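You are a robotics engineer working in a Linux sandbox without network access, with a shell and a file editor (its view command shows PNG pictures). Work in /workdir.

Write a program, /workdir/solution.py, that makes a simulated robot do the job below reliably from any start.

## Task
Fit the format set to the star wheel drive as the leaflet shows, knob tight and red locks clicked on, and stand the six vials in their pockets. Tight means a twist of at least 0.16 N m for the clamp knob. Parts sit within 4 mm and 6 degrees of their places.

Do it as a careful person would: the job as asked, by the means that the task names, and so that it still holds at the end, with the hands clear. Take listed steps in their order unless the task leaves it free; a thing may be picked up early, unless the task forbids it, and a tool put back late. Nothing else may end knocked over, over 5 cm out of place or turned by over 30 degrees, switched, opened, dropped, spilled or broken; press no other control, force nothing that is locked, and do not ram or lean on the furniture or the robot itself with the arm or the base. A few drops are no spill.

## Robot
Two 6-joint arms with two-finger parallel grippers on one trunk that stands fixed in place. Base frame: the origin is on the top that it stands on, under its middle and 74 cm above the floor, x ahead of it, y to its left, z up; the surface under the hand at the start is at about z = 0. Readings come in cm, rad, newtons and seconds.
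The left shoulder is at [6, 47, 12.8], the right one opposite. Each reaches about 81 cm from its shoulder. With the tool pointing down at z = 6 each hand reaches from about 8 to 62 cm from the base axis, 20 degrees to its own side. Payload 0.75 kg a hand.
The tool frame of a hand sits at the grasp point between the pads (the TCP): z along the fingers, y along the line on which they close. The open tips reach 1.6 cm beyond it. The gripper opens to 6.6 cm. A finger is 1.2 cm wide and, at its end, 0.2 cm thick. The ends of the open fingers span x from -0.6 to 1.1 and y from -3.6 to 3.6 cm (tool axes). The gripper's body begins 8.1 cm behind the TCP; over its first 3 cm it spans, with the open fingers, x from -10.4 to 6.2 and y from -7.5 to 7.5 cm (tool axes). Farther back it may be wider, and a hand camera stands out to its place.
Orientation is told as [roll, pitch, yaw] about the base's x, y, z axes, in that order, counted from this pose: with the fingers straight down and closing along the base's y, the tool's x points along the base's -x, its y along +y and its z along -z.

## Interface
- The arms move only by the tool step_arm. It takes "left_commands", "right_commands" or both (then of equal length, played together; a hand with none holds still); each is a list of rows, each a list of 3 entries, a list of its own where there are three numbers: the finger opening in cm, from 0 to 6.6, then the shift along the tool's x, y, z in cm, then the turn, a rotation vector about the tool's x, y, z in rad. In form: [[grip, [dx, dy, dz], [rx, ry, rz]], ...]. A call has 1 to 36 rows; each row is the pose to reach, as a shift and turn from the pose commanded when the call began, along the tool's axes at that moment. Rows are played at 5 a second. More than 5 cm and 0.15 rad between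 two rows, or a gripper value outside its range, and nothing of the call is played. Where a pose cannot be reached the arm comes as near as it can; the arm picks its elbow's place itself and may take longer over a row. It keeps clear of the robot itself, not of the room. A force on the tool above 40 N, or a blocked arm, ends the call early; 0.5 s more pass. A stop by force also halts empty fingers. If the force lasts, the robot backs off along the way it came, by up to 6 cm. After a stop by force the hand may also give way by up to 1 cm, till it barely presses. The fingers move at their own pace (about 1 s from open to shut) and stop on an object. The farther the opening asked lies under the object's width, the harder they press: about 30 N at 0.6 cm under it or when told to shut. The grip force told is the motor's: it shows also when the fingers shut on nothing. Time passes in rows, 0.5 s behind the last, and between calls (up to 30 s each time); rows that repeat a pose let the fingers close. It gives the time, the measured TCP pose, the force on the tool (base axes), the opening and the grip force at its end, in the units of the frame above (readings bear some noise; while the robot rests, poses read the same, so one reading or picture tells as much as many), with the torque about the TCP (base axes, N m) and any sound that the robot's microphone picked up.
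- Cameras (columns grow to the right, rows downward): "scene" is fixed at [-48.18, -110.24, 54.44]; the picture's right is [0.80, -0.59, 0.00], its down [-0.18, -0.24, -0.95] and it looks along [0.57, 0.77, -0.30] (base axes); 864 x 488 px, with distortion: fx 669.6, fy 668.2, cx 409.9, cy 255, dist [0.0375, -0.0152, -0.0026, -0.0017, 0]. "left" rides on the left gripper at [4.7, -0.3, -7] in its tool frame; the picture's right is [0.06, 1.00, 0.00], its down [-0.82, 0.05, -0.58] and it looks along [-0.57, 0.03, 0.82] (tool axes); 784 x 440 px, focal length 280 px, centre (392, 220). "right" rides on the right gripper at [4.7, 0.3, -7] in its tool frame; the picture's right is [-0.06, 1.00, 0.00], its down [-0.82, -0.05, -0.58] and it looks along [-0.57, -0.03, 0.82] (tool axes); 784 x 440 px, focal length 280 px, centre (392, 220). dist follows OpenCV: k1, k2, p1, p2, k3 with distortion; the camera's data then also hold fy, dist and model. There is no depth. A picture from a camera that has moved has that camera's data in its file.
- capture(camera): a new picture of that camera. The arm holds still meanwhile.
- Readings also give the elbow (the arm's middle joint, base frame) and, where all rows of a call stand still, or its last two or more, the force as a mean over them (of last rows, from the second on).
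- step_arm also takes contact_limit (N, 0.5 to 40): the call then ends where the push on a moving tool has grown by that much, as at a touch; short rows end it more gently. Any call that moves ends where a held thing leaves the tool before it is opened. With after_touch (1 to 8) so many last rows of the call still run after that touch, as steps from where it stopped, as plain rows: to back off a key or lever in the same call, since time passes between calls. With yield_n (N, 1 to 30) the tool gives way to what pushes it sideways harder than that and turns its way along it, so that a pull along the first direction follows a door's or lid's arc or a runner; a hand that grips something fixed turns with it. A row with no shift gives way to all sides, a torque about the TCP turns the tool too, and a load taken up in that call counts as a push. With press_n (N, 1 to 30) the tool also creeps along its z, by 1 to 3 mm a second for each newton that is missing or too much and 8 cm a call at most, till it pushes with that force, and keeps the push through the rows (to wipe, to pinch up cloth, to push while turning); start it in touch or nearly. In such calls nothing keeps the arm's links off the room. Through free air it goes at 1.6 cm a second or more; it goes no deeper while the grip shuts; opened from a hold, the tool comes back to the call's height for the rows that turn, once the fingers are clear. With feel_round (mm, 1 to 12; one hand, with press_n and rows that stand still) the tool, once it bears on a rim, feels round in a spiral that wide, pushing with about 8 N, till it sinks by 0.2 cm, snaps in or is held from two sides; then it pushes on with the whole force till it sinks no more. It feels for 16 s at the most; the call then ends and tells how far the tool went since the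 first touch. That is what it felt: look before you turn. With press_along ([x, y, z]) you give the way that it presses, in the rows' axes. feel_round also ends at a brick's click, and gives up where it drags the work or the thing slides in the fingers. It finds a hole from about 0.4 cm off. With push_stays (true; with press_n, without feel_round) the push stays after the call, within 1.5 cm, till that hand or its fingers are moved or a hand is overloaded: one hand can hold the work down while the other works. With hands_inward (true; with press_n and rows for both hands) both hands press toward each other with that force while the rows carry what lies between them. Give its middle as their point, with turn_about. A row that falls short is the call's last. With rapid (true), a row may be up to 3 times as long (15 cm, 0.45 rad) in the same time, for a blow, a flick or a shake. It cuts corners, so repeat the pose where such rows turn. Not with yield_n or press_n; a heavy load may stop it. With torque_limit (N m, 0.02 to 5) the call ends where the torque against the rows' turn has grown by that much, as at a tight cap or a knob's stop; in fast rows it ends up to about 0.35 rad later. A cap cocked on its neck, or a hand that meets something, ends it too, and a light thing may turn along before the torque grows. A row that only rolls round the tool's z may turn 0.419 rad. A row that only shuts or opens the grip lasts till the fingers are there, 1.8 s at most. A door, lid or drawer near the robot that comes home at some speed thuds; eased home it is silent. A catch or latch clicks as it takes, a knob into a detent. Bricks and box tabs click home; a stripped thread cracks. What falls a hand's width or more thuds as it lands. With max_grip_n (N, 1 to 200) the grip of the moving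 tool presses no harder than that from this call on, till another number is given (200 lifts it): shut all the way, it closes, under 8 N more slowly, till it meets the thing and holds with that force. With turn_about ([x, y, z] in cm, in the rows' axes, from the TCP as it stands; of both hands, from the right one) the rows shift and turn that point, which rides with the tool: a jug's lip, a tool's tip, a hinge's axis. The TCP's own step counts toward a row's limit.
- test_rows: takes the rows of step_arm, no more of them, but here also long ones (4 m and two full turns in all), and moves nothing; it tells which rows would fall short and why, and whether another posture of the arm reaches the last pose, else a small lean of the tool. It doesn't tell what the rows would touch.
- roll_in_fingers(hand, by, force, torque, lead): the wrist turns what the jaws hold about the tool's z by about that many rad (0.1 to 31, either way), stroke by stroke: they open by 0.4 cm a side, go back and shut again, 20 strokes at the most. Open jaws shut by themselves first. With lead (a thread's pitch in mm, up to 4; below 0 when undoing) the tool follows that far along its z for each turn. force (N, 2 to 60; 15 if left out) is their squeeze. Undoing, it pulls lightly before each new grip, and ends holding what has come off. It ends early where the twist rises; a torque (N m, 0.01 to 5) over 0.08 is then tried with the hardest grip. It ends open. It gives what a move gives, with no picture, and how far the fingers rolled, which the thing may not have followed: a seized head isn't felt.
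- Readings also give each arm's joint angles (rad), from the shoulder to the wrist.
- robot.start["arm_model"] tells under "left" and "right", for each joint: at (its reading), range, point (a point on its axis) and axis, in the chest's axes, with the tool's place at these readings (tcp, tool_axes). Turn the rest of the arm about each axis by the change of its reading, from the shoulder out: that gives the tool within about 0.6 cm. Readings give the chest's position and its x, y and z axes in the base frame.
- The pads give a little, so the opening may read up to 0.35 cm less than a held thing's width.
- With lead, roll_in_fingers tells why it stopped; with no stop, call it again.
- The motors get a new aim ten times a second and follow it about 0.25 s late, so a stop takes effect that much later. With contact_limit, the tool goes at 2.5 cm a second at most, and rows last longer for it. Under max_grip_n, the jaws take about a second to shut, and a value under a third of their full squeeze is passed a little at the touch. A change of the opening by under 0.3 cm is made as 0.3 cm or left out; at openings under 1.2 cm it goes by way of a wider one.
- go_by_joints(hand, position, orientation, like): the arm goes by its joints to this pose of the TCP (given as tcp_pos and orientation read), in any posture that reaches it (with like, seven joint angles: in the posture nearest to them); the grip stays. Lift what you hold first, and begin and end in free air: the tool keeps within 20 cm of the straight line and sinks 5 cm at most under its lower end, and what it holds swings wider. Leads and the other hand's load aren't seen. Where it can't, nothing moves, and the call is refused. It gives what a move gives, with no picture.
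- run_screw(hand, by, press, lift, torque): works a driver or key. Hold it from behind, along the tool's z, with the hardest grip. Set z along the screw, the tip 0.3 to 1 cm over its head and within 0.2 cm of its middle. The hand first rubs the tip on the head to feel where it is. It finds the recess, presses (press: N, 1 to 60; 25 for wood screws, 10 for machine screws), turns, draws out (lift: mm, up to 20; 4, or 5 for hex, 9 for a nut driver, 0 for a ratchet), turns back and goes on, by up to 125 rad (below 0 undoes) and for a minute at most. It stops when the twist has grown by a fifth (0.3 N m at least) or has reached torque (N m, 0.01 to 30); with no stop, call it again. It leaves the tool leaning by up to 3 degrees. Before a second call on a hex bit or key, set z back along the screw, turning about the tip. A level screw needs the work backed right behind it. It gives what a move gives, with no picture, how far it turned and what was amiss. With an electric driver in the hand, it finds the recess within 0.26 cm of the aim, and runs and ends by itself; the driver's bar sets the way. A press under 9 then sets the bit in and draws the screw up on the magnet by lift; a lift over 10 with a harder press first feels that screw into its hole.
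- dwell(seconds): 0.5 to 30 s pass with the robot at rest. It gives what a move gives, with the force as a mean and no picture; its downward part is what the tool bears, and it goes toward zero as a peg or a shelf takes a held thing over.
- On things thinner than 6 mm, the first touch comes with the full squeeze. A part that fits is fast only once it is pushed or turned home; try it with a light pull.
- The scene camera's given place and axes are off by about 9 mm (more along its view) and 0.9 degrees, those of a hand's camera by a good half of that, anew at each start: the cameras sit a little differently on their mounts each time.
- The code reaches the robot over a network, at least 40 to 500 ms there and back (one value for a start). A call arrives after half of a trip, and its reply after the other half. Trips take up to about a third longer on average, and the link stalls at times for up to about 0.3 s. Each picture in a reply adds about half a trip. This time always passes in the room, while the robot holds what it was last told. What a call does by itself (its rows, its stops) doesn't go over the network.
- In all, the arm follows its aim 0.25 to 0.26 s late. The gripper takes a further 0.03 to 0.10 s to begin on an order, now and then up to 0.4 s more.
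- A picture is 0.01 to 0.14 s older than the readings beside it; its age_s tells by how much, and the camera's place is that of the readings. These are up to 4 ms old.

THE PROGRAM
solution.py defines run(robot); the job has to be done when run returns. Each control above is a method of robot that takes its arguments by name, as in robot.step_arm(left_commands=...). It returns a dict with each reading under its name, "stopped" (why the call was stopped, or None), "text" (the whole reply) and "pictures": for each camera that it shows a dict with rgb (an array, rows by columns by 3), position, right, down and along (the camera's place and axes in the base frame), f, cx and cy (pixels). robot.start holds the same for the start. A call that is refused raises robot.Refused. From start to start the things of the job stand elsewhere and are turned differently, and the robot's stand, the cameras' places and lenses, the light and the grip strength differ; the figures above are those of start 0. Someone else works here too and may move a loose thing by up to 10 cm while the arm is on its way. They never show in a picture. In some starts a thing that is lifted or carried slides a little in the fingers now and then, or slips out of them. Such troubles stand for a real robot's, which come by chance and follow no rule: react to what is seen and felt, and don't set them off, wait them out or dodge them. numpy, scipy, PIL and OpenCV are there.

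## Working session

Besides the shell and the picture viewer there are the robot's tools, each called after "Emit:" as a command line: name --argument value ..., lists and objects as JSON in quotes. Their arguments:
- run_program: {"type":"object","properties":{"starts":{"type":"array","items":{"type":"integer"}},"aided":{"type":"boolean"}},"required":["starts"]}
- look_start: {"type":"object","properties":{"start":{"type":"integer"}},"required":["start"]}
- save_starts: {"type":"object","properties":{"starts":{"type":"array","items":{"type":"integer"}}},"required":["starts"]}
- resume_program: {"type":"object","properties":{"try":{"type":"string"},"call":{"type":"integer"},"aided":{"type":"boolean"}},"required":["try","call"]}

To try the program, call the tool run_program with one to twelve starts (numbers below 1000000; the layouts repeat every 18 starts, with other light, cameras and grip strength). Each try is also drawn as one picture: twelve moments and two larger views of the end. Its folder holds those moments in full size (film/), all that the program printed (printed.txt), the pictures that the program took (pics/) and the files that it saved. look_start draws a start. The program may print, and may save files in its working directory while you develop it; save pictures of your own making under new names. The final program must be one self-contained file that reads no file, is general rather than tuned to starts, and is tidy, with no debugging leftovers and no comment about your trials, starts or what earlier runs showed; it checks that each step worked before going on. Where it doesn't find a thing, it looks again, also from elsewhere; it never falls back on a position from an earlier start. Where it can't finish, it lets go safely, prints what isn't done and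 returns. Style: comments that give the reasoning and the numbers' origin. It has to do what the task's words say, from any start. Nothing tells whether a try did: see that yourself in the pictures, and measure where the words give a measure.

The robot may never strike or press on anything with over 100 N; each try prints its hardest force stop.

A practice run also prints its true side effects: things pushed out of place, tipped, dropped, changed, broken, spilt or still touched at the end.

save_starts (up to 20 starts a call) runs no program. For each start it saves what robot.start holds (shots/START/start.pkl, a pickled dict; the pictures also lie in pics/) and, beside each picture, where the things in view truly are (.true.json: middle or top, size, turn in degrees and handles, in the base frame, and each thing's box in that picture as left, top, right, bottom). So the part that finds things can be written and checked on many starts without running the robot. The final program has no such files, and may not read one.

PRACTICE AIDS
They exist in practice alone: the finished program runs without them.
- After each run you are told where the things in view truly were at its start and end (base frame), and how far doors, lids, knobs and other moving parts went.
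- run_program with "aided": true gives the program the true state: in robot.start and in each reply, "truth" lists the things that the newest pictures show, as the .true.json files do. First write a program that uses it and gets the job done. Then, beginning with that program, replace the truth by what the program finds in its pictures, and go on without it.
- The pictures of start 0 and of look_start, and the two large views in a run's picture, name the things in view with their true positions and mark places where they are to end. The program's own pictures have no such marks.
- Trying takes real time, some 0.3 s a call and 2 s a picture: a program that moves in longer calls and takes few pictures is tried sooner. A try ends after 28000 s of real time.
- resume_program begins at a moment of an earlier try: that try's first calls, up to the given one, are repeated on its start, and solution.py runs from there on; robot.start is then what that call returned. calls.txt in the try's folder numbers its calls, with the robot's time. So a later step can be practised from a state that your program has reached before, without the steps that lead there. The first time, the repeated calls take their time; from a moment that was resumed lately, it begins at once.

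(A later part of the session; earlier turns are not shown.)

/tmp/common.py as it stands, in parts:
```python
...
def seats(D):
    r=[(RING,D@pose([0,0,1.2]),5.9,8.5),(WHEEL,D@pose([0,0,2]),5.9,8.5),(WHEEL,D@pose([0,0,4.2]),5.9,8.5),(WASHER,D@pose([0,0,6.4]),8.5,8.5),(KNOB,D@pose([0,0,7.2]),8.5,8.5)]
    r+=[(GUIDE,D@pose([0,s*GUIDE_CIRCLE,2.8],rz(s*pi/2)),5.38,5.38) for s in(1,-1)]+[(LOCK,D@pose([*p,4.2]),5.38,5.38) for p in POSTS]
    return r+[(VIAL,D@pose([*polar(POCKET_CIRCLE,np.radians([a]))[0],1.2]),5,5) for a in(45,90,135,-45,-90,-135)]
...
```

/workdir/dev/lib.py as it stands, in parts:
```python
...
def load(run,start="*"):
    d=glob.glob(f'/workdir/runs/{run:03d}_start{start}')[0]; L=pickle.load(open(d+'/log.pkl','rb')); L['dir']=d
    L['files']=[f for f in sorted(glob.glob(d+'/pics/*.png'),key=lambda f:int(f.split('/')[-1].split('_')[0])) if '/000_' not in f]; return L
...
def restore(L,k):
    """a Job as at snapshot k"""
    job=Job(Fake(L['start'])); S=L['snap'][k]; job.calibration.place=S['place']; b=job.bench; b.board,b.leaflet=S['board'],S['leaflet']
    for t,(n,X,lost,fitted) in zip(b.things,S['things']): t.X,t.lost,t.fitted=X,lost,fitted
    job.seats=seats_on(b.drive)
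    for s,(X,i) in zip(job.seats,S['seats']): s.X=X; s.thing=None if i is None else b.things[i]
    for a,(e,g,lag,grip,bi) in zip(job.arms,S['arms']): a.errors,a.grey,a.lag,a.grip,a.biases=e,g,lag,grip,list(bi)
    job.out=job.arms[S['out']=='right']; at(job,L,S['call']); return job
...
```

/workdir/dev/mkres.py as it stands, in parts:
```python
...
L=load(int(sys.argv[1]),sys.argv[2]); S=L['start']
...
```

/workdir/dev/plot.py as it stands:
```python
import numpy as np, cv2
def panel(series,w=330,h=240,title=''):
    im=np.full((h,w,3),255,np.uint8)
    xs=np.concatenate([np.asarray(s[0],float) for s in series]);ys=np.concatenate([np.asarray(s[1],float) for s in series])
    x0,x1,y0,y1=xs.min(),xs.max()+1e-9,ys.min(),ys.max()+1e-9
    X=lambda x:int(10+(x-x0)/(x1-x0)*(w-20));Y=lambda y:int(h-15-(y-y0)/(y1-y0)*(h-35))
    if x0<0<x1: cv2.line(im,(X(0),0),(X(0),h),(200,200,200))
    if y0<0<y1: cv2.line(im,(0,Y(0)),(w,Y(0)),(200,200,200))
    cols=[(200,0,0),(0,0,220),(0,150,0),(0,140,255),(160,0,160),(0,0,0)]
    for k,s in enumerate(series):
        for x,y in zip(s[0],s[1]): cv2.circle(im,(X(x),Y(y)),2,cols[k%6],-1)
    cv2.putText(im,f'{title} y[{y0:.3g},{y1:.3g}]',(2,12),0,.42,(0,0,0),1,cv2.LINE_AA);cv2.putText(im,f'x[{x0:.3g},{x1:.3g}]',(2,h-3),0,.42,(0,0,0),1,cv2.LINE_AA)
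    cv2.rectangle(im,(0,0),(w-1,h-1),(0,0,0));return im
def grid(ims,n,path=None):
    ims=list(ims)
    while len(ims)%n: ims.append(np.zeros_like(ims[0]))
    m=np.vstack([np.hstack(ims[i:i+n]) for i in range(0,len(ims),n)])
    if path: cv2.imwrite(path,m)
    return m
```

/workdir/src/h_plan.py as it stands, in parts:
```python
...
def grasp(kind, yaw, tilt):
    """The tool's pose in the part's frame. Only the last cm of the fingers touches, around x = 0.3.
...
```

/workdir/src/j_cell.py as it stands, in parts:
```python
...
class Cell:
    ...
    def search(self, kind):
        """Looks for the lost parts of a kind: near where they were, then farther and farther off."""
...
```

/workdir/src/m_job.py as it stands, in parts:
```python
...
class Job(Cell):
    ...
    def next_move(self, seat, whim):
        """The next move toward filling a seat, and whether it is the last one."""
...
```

Emit:
resume_program --try "028_start113" --call 281 --aided true

```text
start 113: the program ran to its end; ended at 582 s after 3 calls; force stops 1, the hardest at 42 N; side effects: fs guide1 is still touched; picture: runs/029_start113/film.png
truly, at the start (base frame, cm): bronze thrust ring middle [25.5, -8.1, 1.6], turned 44.0 degrees; thick steel washer middle [54.8, 23.8, 0.4], turned -57.0 degrees; star wheel middle [18.0, 18.1, 1.1], turned 175.0 degrees; star wheel middle [37.2, 18.5, 1.1], turned -110.0 degrees; curved guide middle [31.9, -22.9, 0.7], turned -94.0 degrees; curved guide middle [18.7, -48.0, 0.7], turned 176.0 degrees; test vial middle [49.1, -37.8, 3.9], turned 24.0 degrees; test vial middle [33.1, -35.4, 3.9], turned -48.0 degrees; test vial middle [49.4, -30.8, 3.9], turned -70.0 degrees; test vial middle [20.7, -34.3, 3.9], turned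 -141.0 degrees; test vial middle [43.4, -52.7, 3.9], turned -94.0 degrees; clamp knob middle [32.5, 34.4, 2.8], turned 95.0 degrees; quick lock middle [14.2, 33.3, 1.1], turned 174.0 degrees; quick lock middle [9.8, 2.9, 1.1], turned -115.0 degrees; quick lock middle [0.1, -14.7, 1.1], turned 178.0 degrees; leaflet middle [54.4, -4.0, 13.3], turned -90.0 degrees
truly, at the end (base frame, cm): thick steel washer middle [28.1, -4.0, 6.8], turned -83.0 degrees; star wheel middle [28.0, -4.0, 5.3], turned 178.0 degrees; star wheel middle [28.0, -4.0, 3.1], turned -90.0 degrees; curved guide middle [28.0, 3.7, 3.5], turned 90.0 degrees; curved guide middle [20.6, -12.5, 8.8], turned -106.0 degrees; test vial middle [49.1, -37.8, 3.9], turned 24.0 degrees; test vial middle [33.1, -35.4, 3.9], turned -48.0 degrees; test vial middle [17.5, -24.6, 3.9], turned -75.0 degrees; test vial middle [49.4, -30.8, 3.9], turned -70.0 degrees; test vial middle [20.7, -34.3, 3.9], turned -141.0 degrees; test vial middle [43.4, -52.7, 3.9], turned -94.0 degrees; clamp knob middle [28.0, -4.0, 8.9], turned 125.0 degrees; quick lock middle [14.2, 33.3, 1.1], turned 174.0 degrees; quick lock middle [9.8, 2.9, 1.1], turned -115.0 degrees; quick lock middle [0.1, -14.7, 1.1], turned 178.0 degrees; quick lock middle [9.7, -32.4, 1.1], turned 107.0 degrees
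[18.61, -17.51, 14.13] 2.89 stopped in row 28 (right hand): the force on the tool passed its limit at 42 N (the readings are from after the stop); the commanded pose is now the measured one
[('curved guide', [28.0, 3.7, 3.5], 0)]
[('curved guide', [28.0, 3.7, 3.5], 0), ('curved guide', [20.6, -12.5, 8.8], 92)]
[('curved guide', [28.0, 3.7, 3.5], 0), ('curved guide', [20.6, -12.5, 8.8], 92)]
```

```bash
cd /workdir && ls runs/029_start113/pics/ | tail -8 && python3 - <<'E'
import cv2,glob,numpy as np
fs=sorted(glob.glob('/workdir/runs/029_start113/pics/*.png'))[-3:]
cv2.imwrite('/workdir/viz/a.png',np.hstack([cv2.resize(cv2.imread(f),(700,394)) for f in fs if 'left' not in f]))
E
grep -h -A8 "take.*guide" runs/02[2458]_*/out.txt | grep -E "take.*guide|hold" | awk '/take/{t=$0; stop=($0 ~ / 0\.0\] seen| 0\.1\] seen/); next} stop{print $0; stop=0}' | cut -c1-90 | sort -t'[' -k2 | awk '{print $5,$6,$7,$8,$9,$10}' | tr '\n' ';'
```

```text
323_scene.json
323_scene.png
324_right.json
324_right.png
325_left.json
325_left.png
[-0.0 -0.1 0.0 -0.2 -0.3 0.5];[-0.0 -0.3 -0.0 -0.4 -0.1 0.2];[-0.1 -0.0 0.0 -0.1 -0.2 0.9];[-0.1 -0.1 -0.0 -0.3 -0.2 0.2];[-0.1 -0.1 0.1 -0.1 -0.2 -0.1];[-0.1 -0.2 0.3 -0.2 -0.1 -0.1];[-0.1 -0.4 0.1 -0.3 -0.1 0.1];[-0.2 -0.2 0.6 -0.1 -0.2 0.8];[-0.2 -0.3 -0.1 -0.3 0.1 0.1];[-0.2 -0.3 0.2 0.3 -0.0 1.6];[-0.3 -0.1 0.1 -0.7 -0.1 0.4];[-0.3 -0.4 -0.1 -0.4 -0.0 0.1];[-0.3 -0.5 -0.2 -0.3 -0.0 0.3];[-0.3 0.0 -0.0 -0.1 -0.2 0.6];[-0.3 0.4 -0.0 -0.2 0.1 -0.1];[-0.4 -0.3 0.0 -0.4 0.1 -0.1];[-0.4 0.2 0.1 -0.2 -0.1 1.0];[-0.5 -0.1 -0.3 -0.7 -0.0 -0.3];[-0.5 -0.5 0.3 -0.5 0.0 0.2];[-0.6 -0.1 0.0 0.1 -0.3 1.2];[-0.6 -0.2 0.2 -0.4 0.1 0.2];[-0.6 0.3 0.3 0.0 -0.1 1.1];[-0.6 0.3 0.4 0.1 -1.2 -0.3];[-0.6 0.3 1.9 -0.1 -3.1 1.0];[-0.7 -0.1 0.2 -0.3 -0.1 0.3];[-0.9 -0.3 0.3 -0.3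 -0.1 0.1];[-1.8 0.3 0.2 -0.0 -9.1 0.2];[-2.9 -0.4 1.8 0.1 0.1 -2.9];[-5.3 0.3 14.9 0.3 -9.9 0.5];[-5.6 -0.0 4.8 -0.5 -0.8 -4.9];[-5.6 0.1 4.7 -1.2 -0.7 -5.4];[0.1 -0.3 -0.5 -0.2 -0.1 -0.6];[0.1 -0.4 -0.2 -0.1 -0.3 -0.2];[0.2 -0.0 0.0 -0.3 -0.1 0.1];[0.2 -0.1 -0.4 -0.1 -0.3 0.2];[0.3 0.2 0.2 -0.5 0.1 -0.8];[0.4 -0.3 -0.3 -0.1 -0.1 -0.0];[1.1 -0.1 1.1 0.2 -0.2 2.3];
```

View /workdir/viz/a.png

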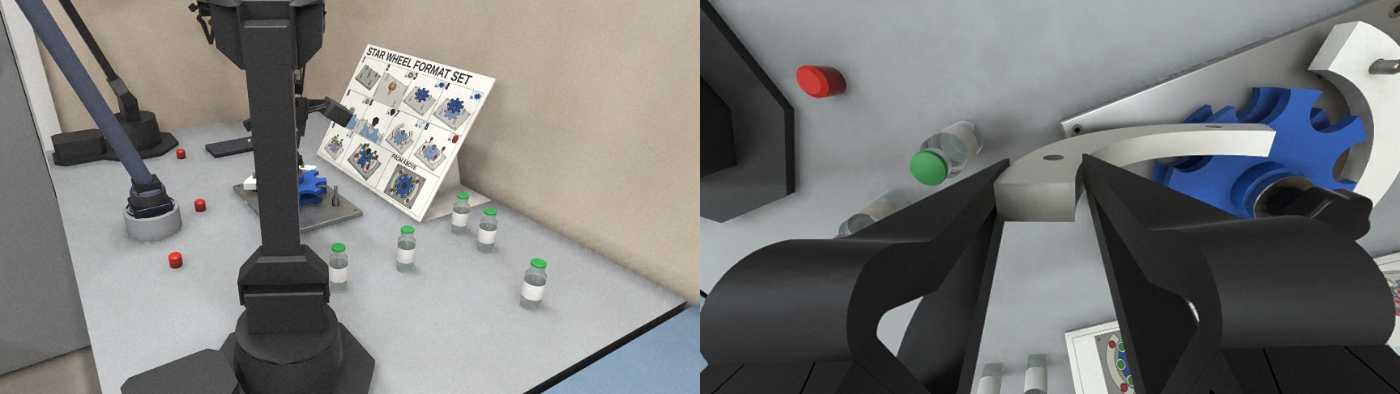

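```bash
cd /workdir/dev; cat mkres.py | cut -c1-220; cat > p1.py <<'E'
from lib import *
import sys,re
seen=set()
for d in sorted(glob.glob('/workdir/runs/02[2458]_*'),reverse=True):
    run,st=re.search(r'(\d+)_start(\d+)',d).groups()
    if int(st)%18 in seen or int(st)%2!=int(sys.argv[1]): continue
    try: L=load(int(run),st); L['snap'][6]
    except Exception: continue
    seen.add(int(st)%18); out=[]
    for k in (5,6):
        job=restore(L,k); t0=time.time()
        for step in range(4):
            try: m,last=job.next_move(job.seats[k],0)
            except Trouble as e: out.append(str(e)); break
            out.append('%s%s off%.0f c%.0f d%.0f'%(m.thing.kind.name[:2],m.arm.name[0],norm(m.grasp[:2,3])*(m.thing.kind is GUIDE),m.cost,norm(m.goal[:2,3]-m.thing.X[:2,3])))
            m.thing.X=m.goal
            if last: break
        out.append('%.0fs |'%(time.time()-t0))
    print(int(st)%18,st,' '.join(out),flush=True)
E
(python3 p1.py 0 > /tmp/a.txt & python3 p1.py 1 > /tmp/b.txt; wait); cat /tmp/a.txt /tmp/b.txt | sort -n; grep -h "take.*lock.* at \[[12]\.. -7" ../runs/02*/out.txt | cut -c1-150
```

```text
# usage: mkres.py run start  -> prints RESUME = {...} for probes that begin in the middle of a try
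import sys,base64
from lib import *
L=load(int(sys.argv[1]),sys.argv[2]); S=L['start']
d=dict(arm_model=S['arm_model'],cal=L['cal'],snap=L.get('snap'))
print('import pickle,base64\nRESUME=pickle.loads(base64.b64decode(%r))'%base64.b64encode(pickle.dumps(d)).decode())
0 36 gur off0 c9 d30 0s | gur off0 c6 d19 0s |
1 37 gur off0 c9 d27 gul off0 c6 d18 5s | gur off0 c6 d23 0s |
2 56 gur off0 c11 d49 gul off0 c6 d20 5s | gur off0 c6 d11 0s |
3 39 gur off4 c14 d48 gul off0 c6 d19 4s | gur off0 c9 d6 0s |
4 40 gur off0 c9 d38 gul off0 c6 d20 5s | gur off0 c10 d8 4s |
5 113 gur off0 c9 d30 0s | gur off8 c16 d38 gur off0 c7 d19 2s |
6 114 gur off0 c9 d35 gul off0 c6 d19 6s | gur off4 c12 d43 gur off0 c6 d25 4s |
7 61 gur off4 c14 d50 gul off0 c6 d14 5s | gur off0 c6 d12 0s |
8 116 gur off0 c12 d45 gul off0 c8 d22 4s | gur off0 c6 d12 0s |
9 117 gur off0 c11 d39 gul off0 c8 d25 5s | gur off0 c7 d36 0s |
10 46 gur off0 c10 d36 gul off0 c6 d26 13s | gur off0 c8 d27 0s |
11 11 gur off0 c11 d60 gul off0 c8 d25 11s | gur off0 c7 d22 0s |
12 120 gur off0 c9 d27 gul off0 c6 d19 8s | gur off0 c6 d22 0s |
13 121 gul off0 c10 d31 0s | gur off4 c11 d25 gur off0 c6 d19 2s |
14 140 gur off0 c10 d36 gul off0 c6 d20 6s | gur off0 c6 d19 0s |
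15 123 gur off0 c10 d32 gul off0 c6 d21 6s | gur off0 c6 d23 0s |
16 70 gur off0 c8 d36 gul off0 c6 d20 7s | gur off0 c6 d32 0s |
17 71 gur off0 c8 d39 gul off0 c6 d23 9s | gur off0 c8 d33 0s |
 take c418 p95 lock r tilt -40 cost 15 at [1.1 -7.1 0.0] to [37.9 -6.3 4.2] seen [-0.3 0.4 0.0 0.1 -0.0 -0.0] down [-0.2 -1.3 -0.6] open 2.1
 take c409 p91 lock r tilt -40 cost 16 at [1.2 -7.0 0.0] to [38.0 -6.4 4.2] seen [-1.6 -1.0 0.0 0.1 0.0 0.0] down [36.5 -36.4 84.6] open 6.6
 take c412 p93 lock r tilt -40 cost 15 at [1.1 -7.1 0.0] to [38.0 -6.4 4.2] seen [0.3 1.4 0.0 0.1 -0.1 -0.0] down [0.4 0.1 -0.3] open 2.07
 take c410 p92 lock r tilt 40 cost 15 at [1.3 -7.1 0.0] to [38.1 -6.5 4.2] seen [-0.9 -1.2 0.0 0.0 0.1 -0.0] down [-0.3 -1.1 -1.3] open 2.04
 take c415 p91 lock r tilt 40 cost 15 at [1.3 -7.0 0.0] to [38.1 -6.5 4.2] seen [-1.6 -1.3 0.0 0.1 0.0 0.0] down [37.5 -33.4 82.7] open 6.59
 take c418 p92 lock r tilt 40 cost 17 at [1.2 -7.1 0.0] to [38.1 -6.5 4.2] seen [0.7 -0.1 0.0 0.1 -0.1 -0.0] down [-27.7 -43.0 84.0] open 6.59
 take c435 p99 lock r tilt 60 cost 31 at [1.2 -7.2 0.0] to [26.0 -21.0 0.0] seen [1.9 1.3 -0.0 -0.2 -0.2 0.0] down [-49.9 -48.9 83.1] open 6.59
```

```bash
cd /workdir; wc -l src/*; ls dev; ls runs | tail -30
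```

```text
    92 src/a_geom.py
   133 src/b_shape.py
   144 src/c_parts.py
   190 src/d_vision.py
   274 src/e_arm.py
    72 src/f_calib.py
   144 src/g_bench.py
   180 src/g_find.py
   174 src/h_plan.py
   130 src/i_travel.py
   137 src/j_cell.py
   347 src/m_job.py
  2017 total
ba1.pkl
ba2.pkl
build.sh
c1.py
c1a.txt
c1b.txt
c2.py
c3.py
c4.py
data.py
e1.py
ed.py
f1.py
f2.py
final.sh
g1.py
g2.py
g3.py
g4.py
g5.py
g6.py
g7.py
g8.py
g8a.txt
g8b.txt
guardD.pkl
k1.py
k2.py
k3.py
k4.py
k5.py
k6.py
kin.py
lib.py
mkres.py
old
p1.py
plot.py
pv.py
rep.py
res6.txt
res7a.txt
res7b.txt
res7c.txt
sim.py
sm.py
t2.py
t20.py
t21.py
t22.py
t23.py
t24.py
t25.py
t3.py
t4.py
t5.py
t6.py
t7.py
t8.py
t9.py
util.py
v1.py
w1.py
x_drop.py
x_ins.py
x_jd.py
x_job.py
x_probe.py
x_survey.py
z_log.py
025_start60
025_start61
025_start62
025_start66
025_start67
025_start68
025_start69
025_start70
025_start71
026_start100
026_start101
026_start102
026_start103
026_start104
026_start105
026_start106
026_start107
026_start108
026_start109
028_start104
028_start113
028_start114
028_start116
028_start117
028_start120
028_start121
028_start122
028_start123
028_start140
029_start113
```

```bash
cd /workdir; cat src/h_plan.py
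```

```text
# ---------------------------------------------------------------- choosing grasps

STEP = np.radians(15)
HAND_SPAN = 14     # nothing that stands farther than this from a part is in the hand's way


def grasp(kind, yaw, tilt):
    """The tool's pose in the part's frame. Only the last cm of the fingers touches, around x = 0.3.

    An upright knob is taken on the tool's axis, so that the wrist can turn it.
    """
    R = tool_turn(yaw, tilt)
    pad = np.array([0.0 if kind is KNOB and abs(tilt) < 0.01 else 0.3, 0, FINGER_TIP - kind.depth])
    hold = 0.7 if by_boss(kind, tilt) else kind.hold
    if abs(tilt) < 1 and kind in (RING, WASHER, WHEEL, GUIDE):
        # On a flat part, the lower corner of a tilted fingertip must not reach deeper than a level one.
        hold += max((R @ (pad - [x, 0, FINGER_TIP]))[2] for x in (-0.2, 0.85)) - kind.depth
    # A guide is taken at that place on its arc where the fingers close squarely across it.
    along = GUIDE_CIRCLE * (rz(off_centre(kind, yaw))[:, 0] - [1, 0, 0])
    return pose(UP * hold + along - R @ pad, R)


def off_centre(kind, yaw):
    return wrap(yaw - pi / 2, pi) * (kind is GUIDE)


def by_boss(kind, tilt):
    """A knob that stands on its head is taken by the boss."""
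    return kind is KNOB and abs(tilt) > 2


def grip_width(kind, tilt):
    return 2.25 if by_boss(kind, tilt) else kind.width


def jaw_opening(kind, tilt):
    """Wide enough for a part that is 5 mm off, or a knob taken across its lobes."""
    return min(OPEN, grip_width(kind, tilt) + (1.6 if kind is KNOB else 1.1))


def pose_cost(arm, bodies, T, opening, rise, graze):
    """How awkward it is to come down to T from rise cm above.

    It is infinite where the arm can't, or where the hand would cut deeper than graze into anything.
    """
    if T[2, 2] > -0.5 or abs(T[2, 1]) > 0.6 or not arm.reaches(T) or not arm.reaches(lifted(T, rise), 58.6):
        return np.inf
    gaps = clearances(bodies, T, hand_points(opening))
    if gaps.min() < -graze or any(norm(gap(T, B)[:3]) < 3 and norm(gap(T, B)[3:]) < 0.4 for B in arm.barred):
        return np.inf
    q = arm.joints_for(T)
    strain = (max(arm.stretch(lifted(T, rise)) - 52, 0) / 5) ** 2 + q[3] ** 2 + (q[5] / 2.2) ** 2 + max(0.8 - q[4], 0) * 4
    return strain + 6 * np.exp(-gaps[1:] / 0.35).sum() + 0.5 * np.exp(-gaps[1:] / 1.2).sum()


class Move:
    """One arm takes a part with the grasp (yaw, tilt) and brings it to the pose goal."""

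    def __init__(self, cost, thing, arm, yaw, tilt, goal):
        self.cost, self.thing, self.arm, self.goal = cost, thing, arm, goal
        self.grasp = grasp(thing.kind, yaw, tilt)
        self.width, self.opening = grip_width(thing.kind, tilt), jaw_opening(thing.kind, tilt)


def cheapest(moves):
    return min(filter(None, moves), key=lambda move: move.cost, default=None)


class Planner:
    """Weighs the ways to bring one part somewhere, with the table as it is now.

    After a failure the costs are shaken by up to whim, so that the next try goes another way, and the
    fingers may graze things by a few mm.
    If the part is set down, then beyond the hand's span from the parts in shunned.
    """

    # Tilts of the fingers against the part's axis; those past 50 degrees serve to turn a part over.
    TILTS = np.radians(np.arange(-170, 181, 10))

    def __init__(self, arms, bench, thing, whim=0, shunned=()):
        self.arms, self.bench, self.thing, self.kind = arms, bench, thing, thing.kind
        self.whim, self.dice, self.shunned = whim, np.random.default_rng(whim), shunned
        self.bodies = bench.bodies(without=thing)
        self.known = {}

    def costs(self, arm, X, tilt, rise):
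        """The cost of each direction of the grasp, for the part at X."""
        key = arm.name, X.tobytes(), tilt, rise
            opening = jaw_opening(self.kind, tilt)
            costs = np.array([pose_cost(arm, self.bodies, X @ grasp(self.kind, yaw, tilt), opening, rise, 0.03 * self.whim)
                              for yaw in self.kind.grips])
            if self.kind is KNOB and not by_boss(KNOB, tilt):
                # Every other direction meets two lobes head on: that will do for carrying, but not for turning.
                costs[1::2] += 0.5 if tilt else np.inf
            self.known[key] = costs + self.whim * self.dice.random(len(costs))

    def move(self, X, goal, seat=None):
        """The best single move from X to goal, or None. The goal may be turned as the part's symmetry allows.

        Into a seat the fingers tilt by 40 degrees at most, and not at all for the knob; a guide is held at its middle.
        """
        rise, most_tilt = (seat.top + 0.8 - goal[2, 3], 0.7 * (self.kind is not KNOB)) if seat else (4.0, pi)
        lever = abs(off_centre(self.kind, self.kind.grips)) * (1e6 if seat else 6)
        best, grips = None, self.kind.grips
        turns = grips[:, None] - grips
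        alike = abs(wrap(turns, self.kind.period or STEP)) < 1e-6
        # Upright fingers hold best; a part that lies over needs them tilted anyway.
        tilt_cost = 3.0 if max(lean_of(X), lean_of(goal)) < 0.8 else 0.0
        for tilt in sorted(self.TILTS[abs(self.TILTS) <= most_tilt], key=abs):
            base = tilt_cost * tilt ** 2
            for arm in self.arms:
                if best and base > best.cost:
                    return best
                taking = self.costs(arm, X, tilt, 5.0) + np.where(lever < 99, lever, np.inf)
                if taking.min() == np.inf:
                    continue
                total = np.where(alike, base + taking[:, None] + self.costs(arm, goal, tilt, rise), np.inf)
                # All else being equal, the wrist had better roll little between the two places.
                total = total + 0.1 * abs(wrap(heading(goal[:3, 0]) - heading(X[:3, 0]) - turns))
                i, j = np.unravel_index(total.argmin(), total.shape)
                if total[i, j] < (best.cost if best else np.inf):
                    best = Move(total[i, j], self.thing, arm, grips[i], tilt, goal @ pose(R=rz(-turns[i, j])))
        return best

    def to_seat(self, seat):
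        return self.move(self.thing.X, seat.X, seat)

    def free_places(self):
        """Places on the bare table with room for the part and the fingers, 5 cm apart, within easy reach first."""
        grid = np.array([[x, y, 0.5] for x in np.arange(8, 60, 1.5) for y in np.arange(-45, 45, 1.5)])
        room = np.min([prism.distance(apply(body.back, grid)) - body.room for body in self.bodies for prism in body.prisms], 0)
        need = 4.0 if self.kind is GUIDE else self.kind.radius + 1.2
        places = []
        for k in np.argsort(-room):
            if (room[k] > need and self.bench.on_table(grid[k], 8) and not self.bench.behind_drive(grid[k])
                    and all(norm(grid[k] - t.middle) > HAND_SPAN for t in self.shunned)
                    and all(norm(grid[k] - grid[j]) > 5 for j in places)):
                places.append(k)
        places.sort(key=lambda k: norm(grid[k] - self.bench.drive[:3, 3]) - 4 * min(room[k] - need, 5))
        return grid[places] * [1, 1, 0]

    def has_room(self, X):
        skin = np.c_[self.kind.skin, np.zeros(len(self.kind.skin))]
        return clearances(self.bodies, X, skin)[1:].min() > 1.0

    def via(self, turns, onward):
        """The best move to a free place, in one of these turns, from which onward(pose) finds a next move."""
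        moves = []
        for place in self.free_places():
            for R in turns:
                Y = pose(place - R @ UP * self.kind.height / 2 * [1, 1, 0] - UP * self.kind.lowest(pose(R=R))[2], R)
                first = self.has_room(Y) and self.move(self.thing.X, Y)
                second = first and onward(Y)
                if second:
                    first.cost += second.cost
                    moves.append(first)
            if len(moves) >= 6:
                break
        return cheapest(moves)

    def stopover(self, seat):
        """A move to the table that brings the part nearer to being fitted, or None.

        One move turns a part by about 100 degrees at most, so one that stands on its head is laid down first.
        """
        yaws = [rz(k * pi / 6) for k in range(12)]
        move = self.via(yaws if self.kind is GUIDE else yaws[:1], lambda Y: self.move(Y, seat.X, seat))
        if move or pi / 2 not in self.kind.leans:
            return move
        return self.via([R @ ry(pi / 2) @ rz(pi / 6) for R in yaws], lambda Y: self.move(Y, pose([*Y[:2, 3], 0])))
```

```bash
cd /workdir; cat src/m_job.py
```

```text
# ---------------------------------------------------------------- the job

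TIGHT = 0.26         # N m over the free run: the 0.16 that is asked, and the 0.1 that the wrist's friction may hide
VIAL_TOP = 8.6       # the hand looks for a part from over the highest loose thing, a standing vial


class Job(Cell):
    def __init__(self, robot):
        super().__init__(robot)
        self.seats = []

    # -- handling a part

    def take(self, move, least):
        """Looks at the part from close by, and shuts the fingers on it if it is still where the plan has it.

        least is the score that it must have in that picture.
        """
        arm, thing, planned = move.arm, move.thing, move.thing.X
        self.travel(arm, stand_off(arm, self.bench.bodies(), planned @ move.grasp, VIAL_TOP), opening=OPEN)
        view = arm.look()
        update(self.bench, [view], thing.kind, least)
        if thing.kind is not VIAL:
            # Only a vial is tall enough to be knocked over, should it have been moved into the hand's way.
            update(self.bench, [view], VIAL)
        step, T = gap(thing.X, planned), thing.X @ move.grasp
        if thing.lost or norm(step[:3]) > 1.5 or norm(step[3:]) > 0.3:
            raise Trouble('it is not where it was')
        if clearances(self.bench.bodies(without=thing), T, hand_points(move.opening)).min() < -0.3:
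            raise Trouble('something is in the way now')
        if arm.is_barred([lifted(T, 2), T, lifted(T, 4), lifted(T, 10)]):
            arm.barred.append(T)
            raise Trouble("the robot's own body is in the way")
        # A long move may end 6 mm off. So the fingertips halt just over the part, and a short one goes on from there.
        hover = apply(thing.X, thing.kind.skin)[:, 2].max() + 0.8 - apply(T, UP * FINGER_TIP)[2]
        self.travel(arm, lifted(T, hover), opening=move.opening)
        if self.seen_at(arm.look(), thing, 0.3) is None:
            thing.lost = True
            raise Trouble('it is no longer under the hand')
        arm.move(T, 0.8)
        if arm.tool[2, 3] > T[2, 3] + 0.8:
            thing.lost = True
            raise Trouble('the fingers met something')
        arm.width = move.width
        if arm.set_grip(0)['stopped'] or not arm.grips:
            arm.set_grip(move.opening)
            thing.lost = True
            raise Trouble('the fingers missed it')
        # The fingers draw the part to their middle.
        arm.load, arm.hold = thing, pose([0, -(inv(arm.tool) @ T)[1, 3], 0]) @ inv(arm.tool) @ thing.X

    def check_hold(self, arm):
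        """Measures how the part sits in the fingers; it may have slid, or turned about the pads."""
        kind, view = arm.load.kind, arm.look()
        if not arm.grips:
            raise Trouble('it has slipped out of the fingers')
        pad = pose([0.3, 0, FINGER_TIP - kind.depth])
        spins = np.linspace(-0.12, 0.12, 5) * (4 if kind is KNOB else 1) if kind.period else [0]
        turned = [pad @ pose(R=ry(pitch)) @ inv(pad) @ arm.hold @ pose(R=rz(spin))
                  for pitch in np.arange(-0.5, 0.51, 0.1) for spin in spins]
        poses = [view.tool @ pose([x, 0, z]) @ H
                 for x in np.arange(-1, 1.1, 0.2) for z in np.arange(-0.8, 1.3, 0.2) for H in turned]
        sigma = [0.2, 0.1, 0.2, 0.02, 0.1, 0.03]
        screens = self.bench.screens(without=arm.load)
        fits = [Fit([view], kind.model, X, sigma, screens, axes=view.tool[:3, :3])
                for X in [view.tool @ arm.hold, *best_places(view, kind.model, poses, 3, 5)]]
        # As a rule it hasn't moved, so another place has to fit clearly better.
        fit = max(fits, key=lambda fit: fit.quality + 0.04 * (fit is fits[0]))
        if fit.quality < 0.35:
            raise Trouble('it is not to be seen in the fingers')
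        arm.hold = inv(view.tool) @ fit.X
        return view

    def back_off(self, arm):
        self.travel(arm, stand_off(arm, self.bench.bodies(), arm.tool, SAFE_HEIGHT), rise=3.5)

    def let_go(self, arm, X, opening):
        """Leaves the part at X, and backs off to where the camera sees it."""
        arm.set_grip(opening)
        arm.load.X, arm.load = X, None
        self.back_off(arm)
        arm.set_grip(OPEN)

    def put_down(self, arm, X):
        """Sets the part down at X with a light touch."""
        self.travel(arm, lifted(X, 3) @ inv(arm.hold), rise=4)
        with contextlib.suppress(Trouble):
            self.check_hold(arm)
        if not arm.grips:
            raise Trouble('it has slipped out of the fingers')
        arm.move(lifted(X, 1) @ inv(arm.hold), 1.5)
        arm.sink(lifted(X, -0.3) @ inv(arm.hold), 0.5)
        self.let_go(arm, X, min(arm.width + 1.1, OPEN))

    def free_hand(self):
        """After trouble: puts back what the hand still holds, or notes where it fell, and lifts the hand."""
        arm = self.out
        if arm.load and arm.grips:
            return self.put_down(arm, arm.load.X)
        if arm.load:
            arm.load.X, arm.load.lost = lifted(arm.held, -arm.load.kind.lowest(arm.held)[2]), True
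            arm.load = None
        if arm.grip == 0:
            arm.set_grip(min(arm.opening + 1.1, OPEN))
        if apply(arm.tool, UP * FINGER_TIP)[2] < VIAL_TOP - 1:
            self.back_off(arm)

    # -- fitting a part

    def aim(self, view, seat, goal):
        """The goal, set right by what this very picture shows of the plate.

        A vial goes by the upper wheel instead, as the wheels have 3 degrees of play on the shaft.
        """
        arm, drive, wheel = view.arm, self.bench.drive, self.seats[2].thing if seat.kind is VIAL else None
        model, X = (WHEEL.model, wheel.X) if wheel else (PLATE, drive)
        screens = [(t.kind.solid, t.X) for t in self.bench.things if t.fitted and t is not wheel]
        fit = Fit([view], model, X, [0.1, 0.1, 0.03, 0.002, 0.002, 0.03 if wheel else 0.004],
                  screens + [(seat.kind.solid, view.tool @ arm.hold)], spreads=(5, 4, 3, 2, 1.5, 1))
        if fit.quality < 0.5:
            return goal
        turn = wrap(heading(fit.X[:3, 0]) - heading(drive[:3, 0]), pi / 4)
        return pose([*fit.X[:2, 3], 0], rz(turn)) @ pose(-drive[:3, 3]) @ goal

    def descend(self, arm, seat, goal):
        """Lowers the part a cm at a time, so that it never presses with much over 5 N; where it catches, it is rubbed in."""
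        twist = 0.02 * (seat.kind in (WHEEL, GUIDE))
        bottom = goal[2, 3] + {LOCK: 0.1, VIAL: -0.2}.get(seat.kind, -0.4)     # a lock only touches its catch
        while arm.grips:
            before = arm.held[2, 3]
            aim = max(min(before - 1, seat.mouth - 0.6), bottom)
            arm.sink(lifted(goal, aim - goal[2, 3]) @ inv(arm.hold), 0.4)
            caught = min(before, seat.mouth) - 0.3
            for reach, rows in ((0.2, 18), (0.35, 36)):
                if arm.held[2, 3] > caught and not self.is_down(arm, seat):
                    arm.rub(goal, reach, rows, twist)
            if arm.held[2, 3] > caught or aim == bottom and self.is_down(arm, seat):
                return

    @staticmethod
    def is_down(arm, seat):
        """Heights are good to 0.25 cm. A lock stops 0.5 cm short until it is pressed, and the knob enters by only 0.5."""
        return arm.held[2, 3] < seat.X[2, 3] + {LOCK: 0.9, KNOB: 0.3}.get(seat.kind, 0.5)

    def insert(self, arm, seat, goal):
        """Brings the held part down into its seat. Where it stays up, it is lifted, measured and aimed anew."""
        def over(height):
            return lifted(goal, height - goal[2, 3]) @ inv(arm.hold)

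        entered = norm(gap(arm.held, goal)[:2]) < 0.4 and arm.held[2, 3] < seat.mouth - 0.3
        for attempt in range(3):
            if attempt:
                arm.relax()
                arm.move(lifted(arm.tool, seat.top + 1.5 - arm.held[2, 3]), 1.5)
            elif not entered:
                self.travel(arm, over(seat.top + 1.5), rise=4)
            if attempt or not entered:
                aimed = self.aim(self.check_hold(arm), seat, goal)
                if not arm.reaches(over(goal[2, 3]), 59):
                    raise Trouble('it has turned too far in the fingers')
                if seat.top > seat.mouth or norm(gap(arm.held, goal)[:2]) > 0.5:
                    arm.move(lifted(aimed, seat.top + 0.8 - goal[2, 3]) @ inv(arm.hold), 1.5)
                arm.move(lifted(aimed, seat.mouth + 0.4 - goal[2, 3]) @ inv(arm.hold), 1.5)
            arm.heard = ''
            self.descend(arm, seat, goal if entered and not attempt else aimed)
            # The arm's height alone doesn't tell, as the part may have been pushed up between the fingers.
            self.check_hold(arm)
            if self.is_down(arm, seat):
                return
        arm.relax()
        arm.move(lifted(arm.tool, seat.top + 1.5 - arm.held[2, 3]), 1.5)
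        raise Trouble("it doesn't go in")

    def click(self, arm, seat, goal):
        """Presses a lock home, with 2 N more at each step; it takes about 10.

        A click that falls between two calls isn't heard. So without one, the lock is drawn off and put on anew.
        """
        for attempt in range(3):
            if attempt:
                arm.relax()
                arm.move(lifted(arm.tool, 3), 1.0)
                self.insert(arm, seat, goal)
            upright = pose(arm.held[:3, 3], spun_like(goal, arm.held)[:3, :3])
            for force in range(4, 21, 2):
                if 'snap' in arm.heard or arm.glide(arm.bearing_down(upright, force), rest=2)['stopped']:
                    break
            if 'snap' in arm.heard:
                return True
        return False

    @staticmethod
    def true_up(arm, goal):
        """On its way down a vial may push the wheels round in their play, by 3.5 mm; this pulls them back."""
        for _ in range(4):
            if norm(gap(arm.held, goal)[:2]) > 0.15:
                arm.move(lifted(goal, 0.1) @ inv(arm.hold), 0.4)

    @staticmethod
    def screw(move, X):
        """Turns the knob at X on, stroke by stroke, until the twist says that it is tight.

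        Six turns lie between the thread's start and the washer. The fingers go back by whole sixths of a
        turn, so that they meet the lobes alike each time.
        """
        arm, free = move.arm, []
        # The wrist turns only about the tool's own axis, so a knob that has slid in the fingers is taken anew.
        centred = norm(apply(arm.hold, [[0, 0, 0], [0, 0, KNOB.height]])[:, :2], axis=1).max() < 0.25
        for stroke in range(14):
            if stroke or not centred or arm.q[5] > 1.0:
                arm.set_grip(move.opening)
                arm.roll(-pi / 3 * ((arm.q[5] + 2.98) // (pi / 3)), 0.4)
                T = spun_like(X, arm.tool @ inv(move.grasp)) @ move.grasp
                if norm(gap(arm.tool, T)[:3]) > 0.25:
                    arm.move(T, 0.5)
                arm.set_grip(0)
                if not arm.grips:
                    break
            begin = arm.q[5]
            stopped = arm.roll(2.3 - begin, 0.25, torque_limit=0.12)['stopped']
            if not stopped:
                free.append(arm.twist)
            # A stop by torque springs back, so the last bit goes in small steps that don't stop.
            running = np.median(free) if free else 0.1
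            for step in range(20):
                if arm.q[5] > 2.9 or not (stopped and step < 5 or arm.twist > running + 0.05):
                    break
                arm.roll(0.06, 0.06)
                if arm.twist > running + TIGHT:
                    return True
            X = lifted(X, max(-KNOB_PITCH * (arm.q[5] - begin) / (2 * pi), KNOB_HOME - X[2, 3]))
        return False

    def fit(self, move, seat):
        """Brings the part that the hand has taken into its seat, makes it fast, lets go and checks that it sits."""
        arm, thing, goal, fast = move.arm, move.thing, move.goal, True
        self.insert(arm, seat, goal)
        if seat.kind is LOCK:
            fast = self.click(arm, seat, goal)
        if seat.kind is VIAL:
            self.true_up(arm, goal)
        if seat.kind is KNOB:
            # From now on the knob hangs on its thread and must not be lifted.
            thing.X, arm.load = lifted(spun_like(goal, arm.held), min(arm.held[2, 3] - KNOB_START, 0)), None
            fast = self.screw(move, thing.X)
            arm.load, goal = thing, lifted(goal, KNOB_HOME - KNOB_START)
        self.let_go(arm, goal, move.opening)
        X = self.seen_at(arm.look(), thing)
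        thing.lost = X is None
        if thing.lost:
            raise Trouble('it is not in its seat')
        # The task allows 4 mm and 6 degrees.
        thing.X, step = X, gap(X, goal)
        if norm(step[:2]) > 0.33 or abs(step[2]) > 0.4 or lean_of(X) > 0.1:
            raise Trouble("it doesn't sit as it should")
        if not fast:
            raise Trouble("it isn't fast")
        # Only the turn about its axis is free; the rest is known better from the seat.
        thing.X, thing.fitted, seat.thing = spun_like(goal, X), True, thing

    def seen_at(self, view, thing, least=0.4):
        """A part's pose as the picture shows it, or None if it isn't about where it was left."""
        kind, screens = thing.kind, self.bench.screens(without=thing)
        spins = np.arange(0, pi / 3, 0.15) if kind is KNOB else [0]
        fit = max((Fit([view], kind.model, thing.X @ pose(R=rz(spin)), [0.1, 0.1, 0.15, 0.015, 0.015, 0.05], screens)
                   for spin in spins), key=lambda fit: fit.quality * (fit.count > 20))
        return fit.X if fit.quality > least else None

    # -- the order of things

    def next_move(self, seat, whim):
        """The next move toward filling a seat, and whether it is the last one."""
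        def aside(thing, shunned=()):
            own_seat = next(s for s in self.seats if s.kind is thing.kind and not s.thing)
            return Planner(self.arms, self.bench, thing, whim, shunned).stopover(own_seat)

        loose = [t for t in self.bench.loose() if not t.lost]
        in_the_way = [t for t in loose if self.bench.in_the_way(t)]
        move = cheapest(aside(t) for t in in_the_way if t.kind is not seat.kind)
        if move:
            return move, False
        things = [t for t in in_the_way if t.kind is seat.kind] or [t for t in loose if t.kind is seat.kind]
        if not things:
            raise Trouble('it is not to be found')
        direct = cheapest(Planner(self.arms, self.bench, t, whim).to_seat(seat) for t in things)
        if direct and direct.cost < 10 + 2 * whim:
            return direct, True
        # Setting a part down on the way costs time, but both moves may then be easy ones.
        move = cheapest(aside(t) for t in things)
        if direct and (not move or direct.cost < move.cost + 3):
            return direct, True
        # Where the fingers can't get at a part, a neighbour makes room.
        neighbours = [t for t in loose if t not in things and min(norm(t.middle - u.middle) for u in things) < HAND_SPAN]
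        neighbours.sort(key=lambda t: min(norm(t.middle - u.middle) for u in things))
        move = move or next(filter(None, (aside(t, things) for t in neighbours)), None)
        if not move:
            # It may have been seen wrongly, so it is sought anew.
            for thing in things:
                thing.lost = True
            raise Trouble('no hand can get at it')
        return move, False

    def fill(self, seat):
        """Fits a part into the seat, by way of as many stopovers and new tries as it takes, within reason."""
        troubles = 0
        for _ in range(20):
            try:
                self.free_hand()
                for kind in KINDS:
                    # A lost part of another kind is sought once, as it may now stand in the way.
                    if any(t.lost and (kind is seat.kind or not t.sought) for t in self.bench.loose(kind)):
                        self.search(kind)
                move, last = self.next_move(seat, troubles // 2 * 2)
                self.take(move, SURE if troubles < 2 else LIKELY)
                if last:
                    return self.fit(move, seat)
                self.put_down(move.arm, move.goal)
            except Trouble as trouble:
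                print(f'{seat.kind.name}: {trouble}')
                troubles += 1
                if troubles == 10:
                    break
        raise Trouble(f'the {seat.kind.name} could not be fitted')

    def do(self):
        self.survey()
        self.seats = seats_on(self.bench.drive)
        for seat in self.seats:
            self.fill(seat)

    def finish(self):
        """Empties the hand, takes it to its rest and tells what is left undone."""
        if self.out:
            for step in (self.free_hand, self.free_hand, lambda: self.travel(self.out, self.rest_pose(self.out), opening=OPEN)):
                with contextlib.suppress(Trouble):
                    step()
        left = [seat.kind.name for seat in self.seats if not seat.thing] if self.seats else ['everything']
        print('not done: ' + ', '.join(left) if left else 'the format set is fitted')


def run(robot):
    job = Job(robot)
    try:
        job.do()
    except (Trouble, robot.Refused, ValueError) as trouble:
        print(f'giving up: {trouble}')
    job.finish()
```

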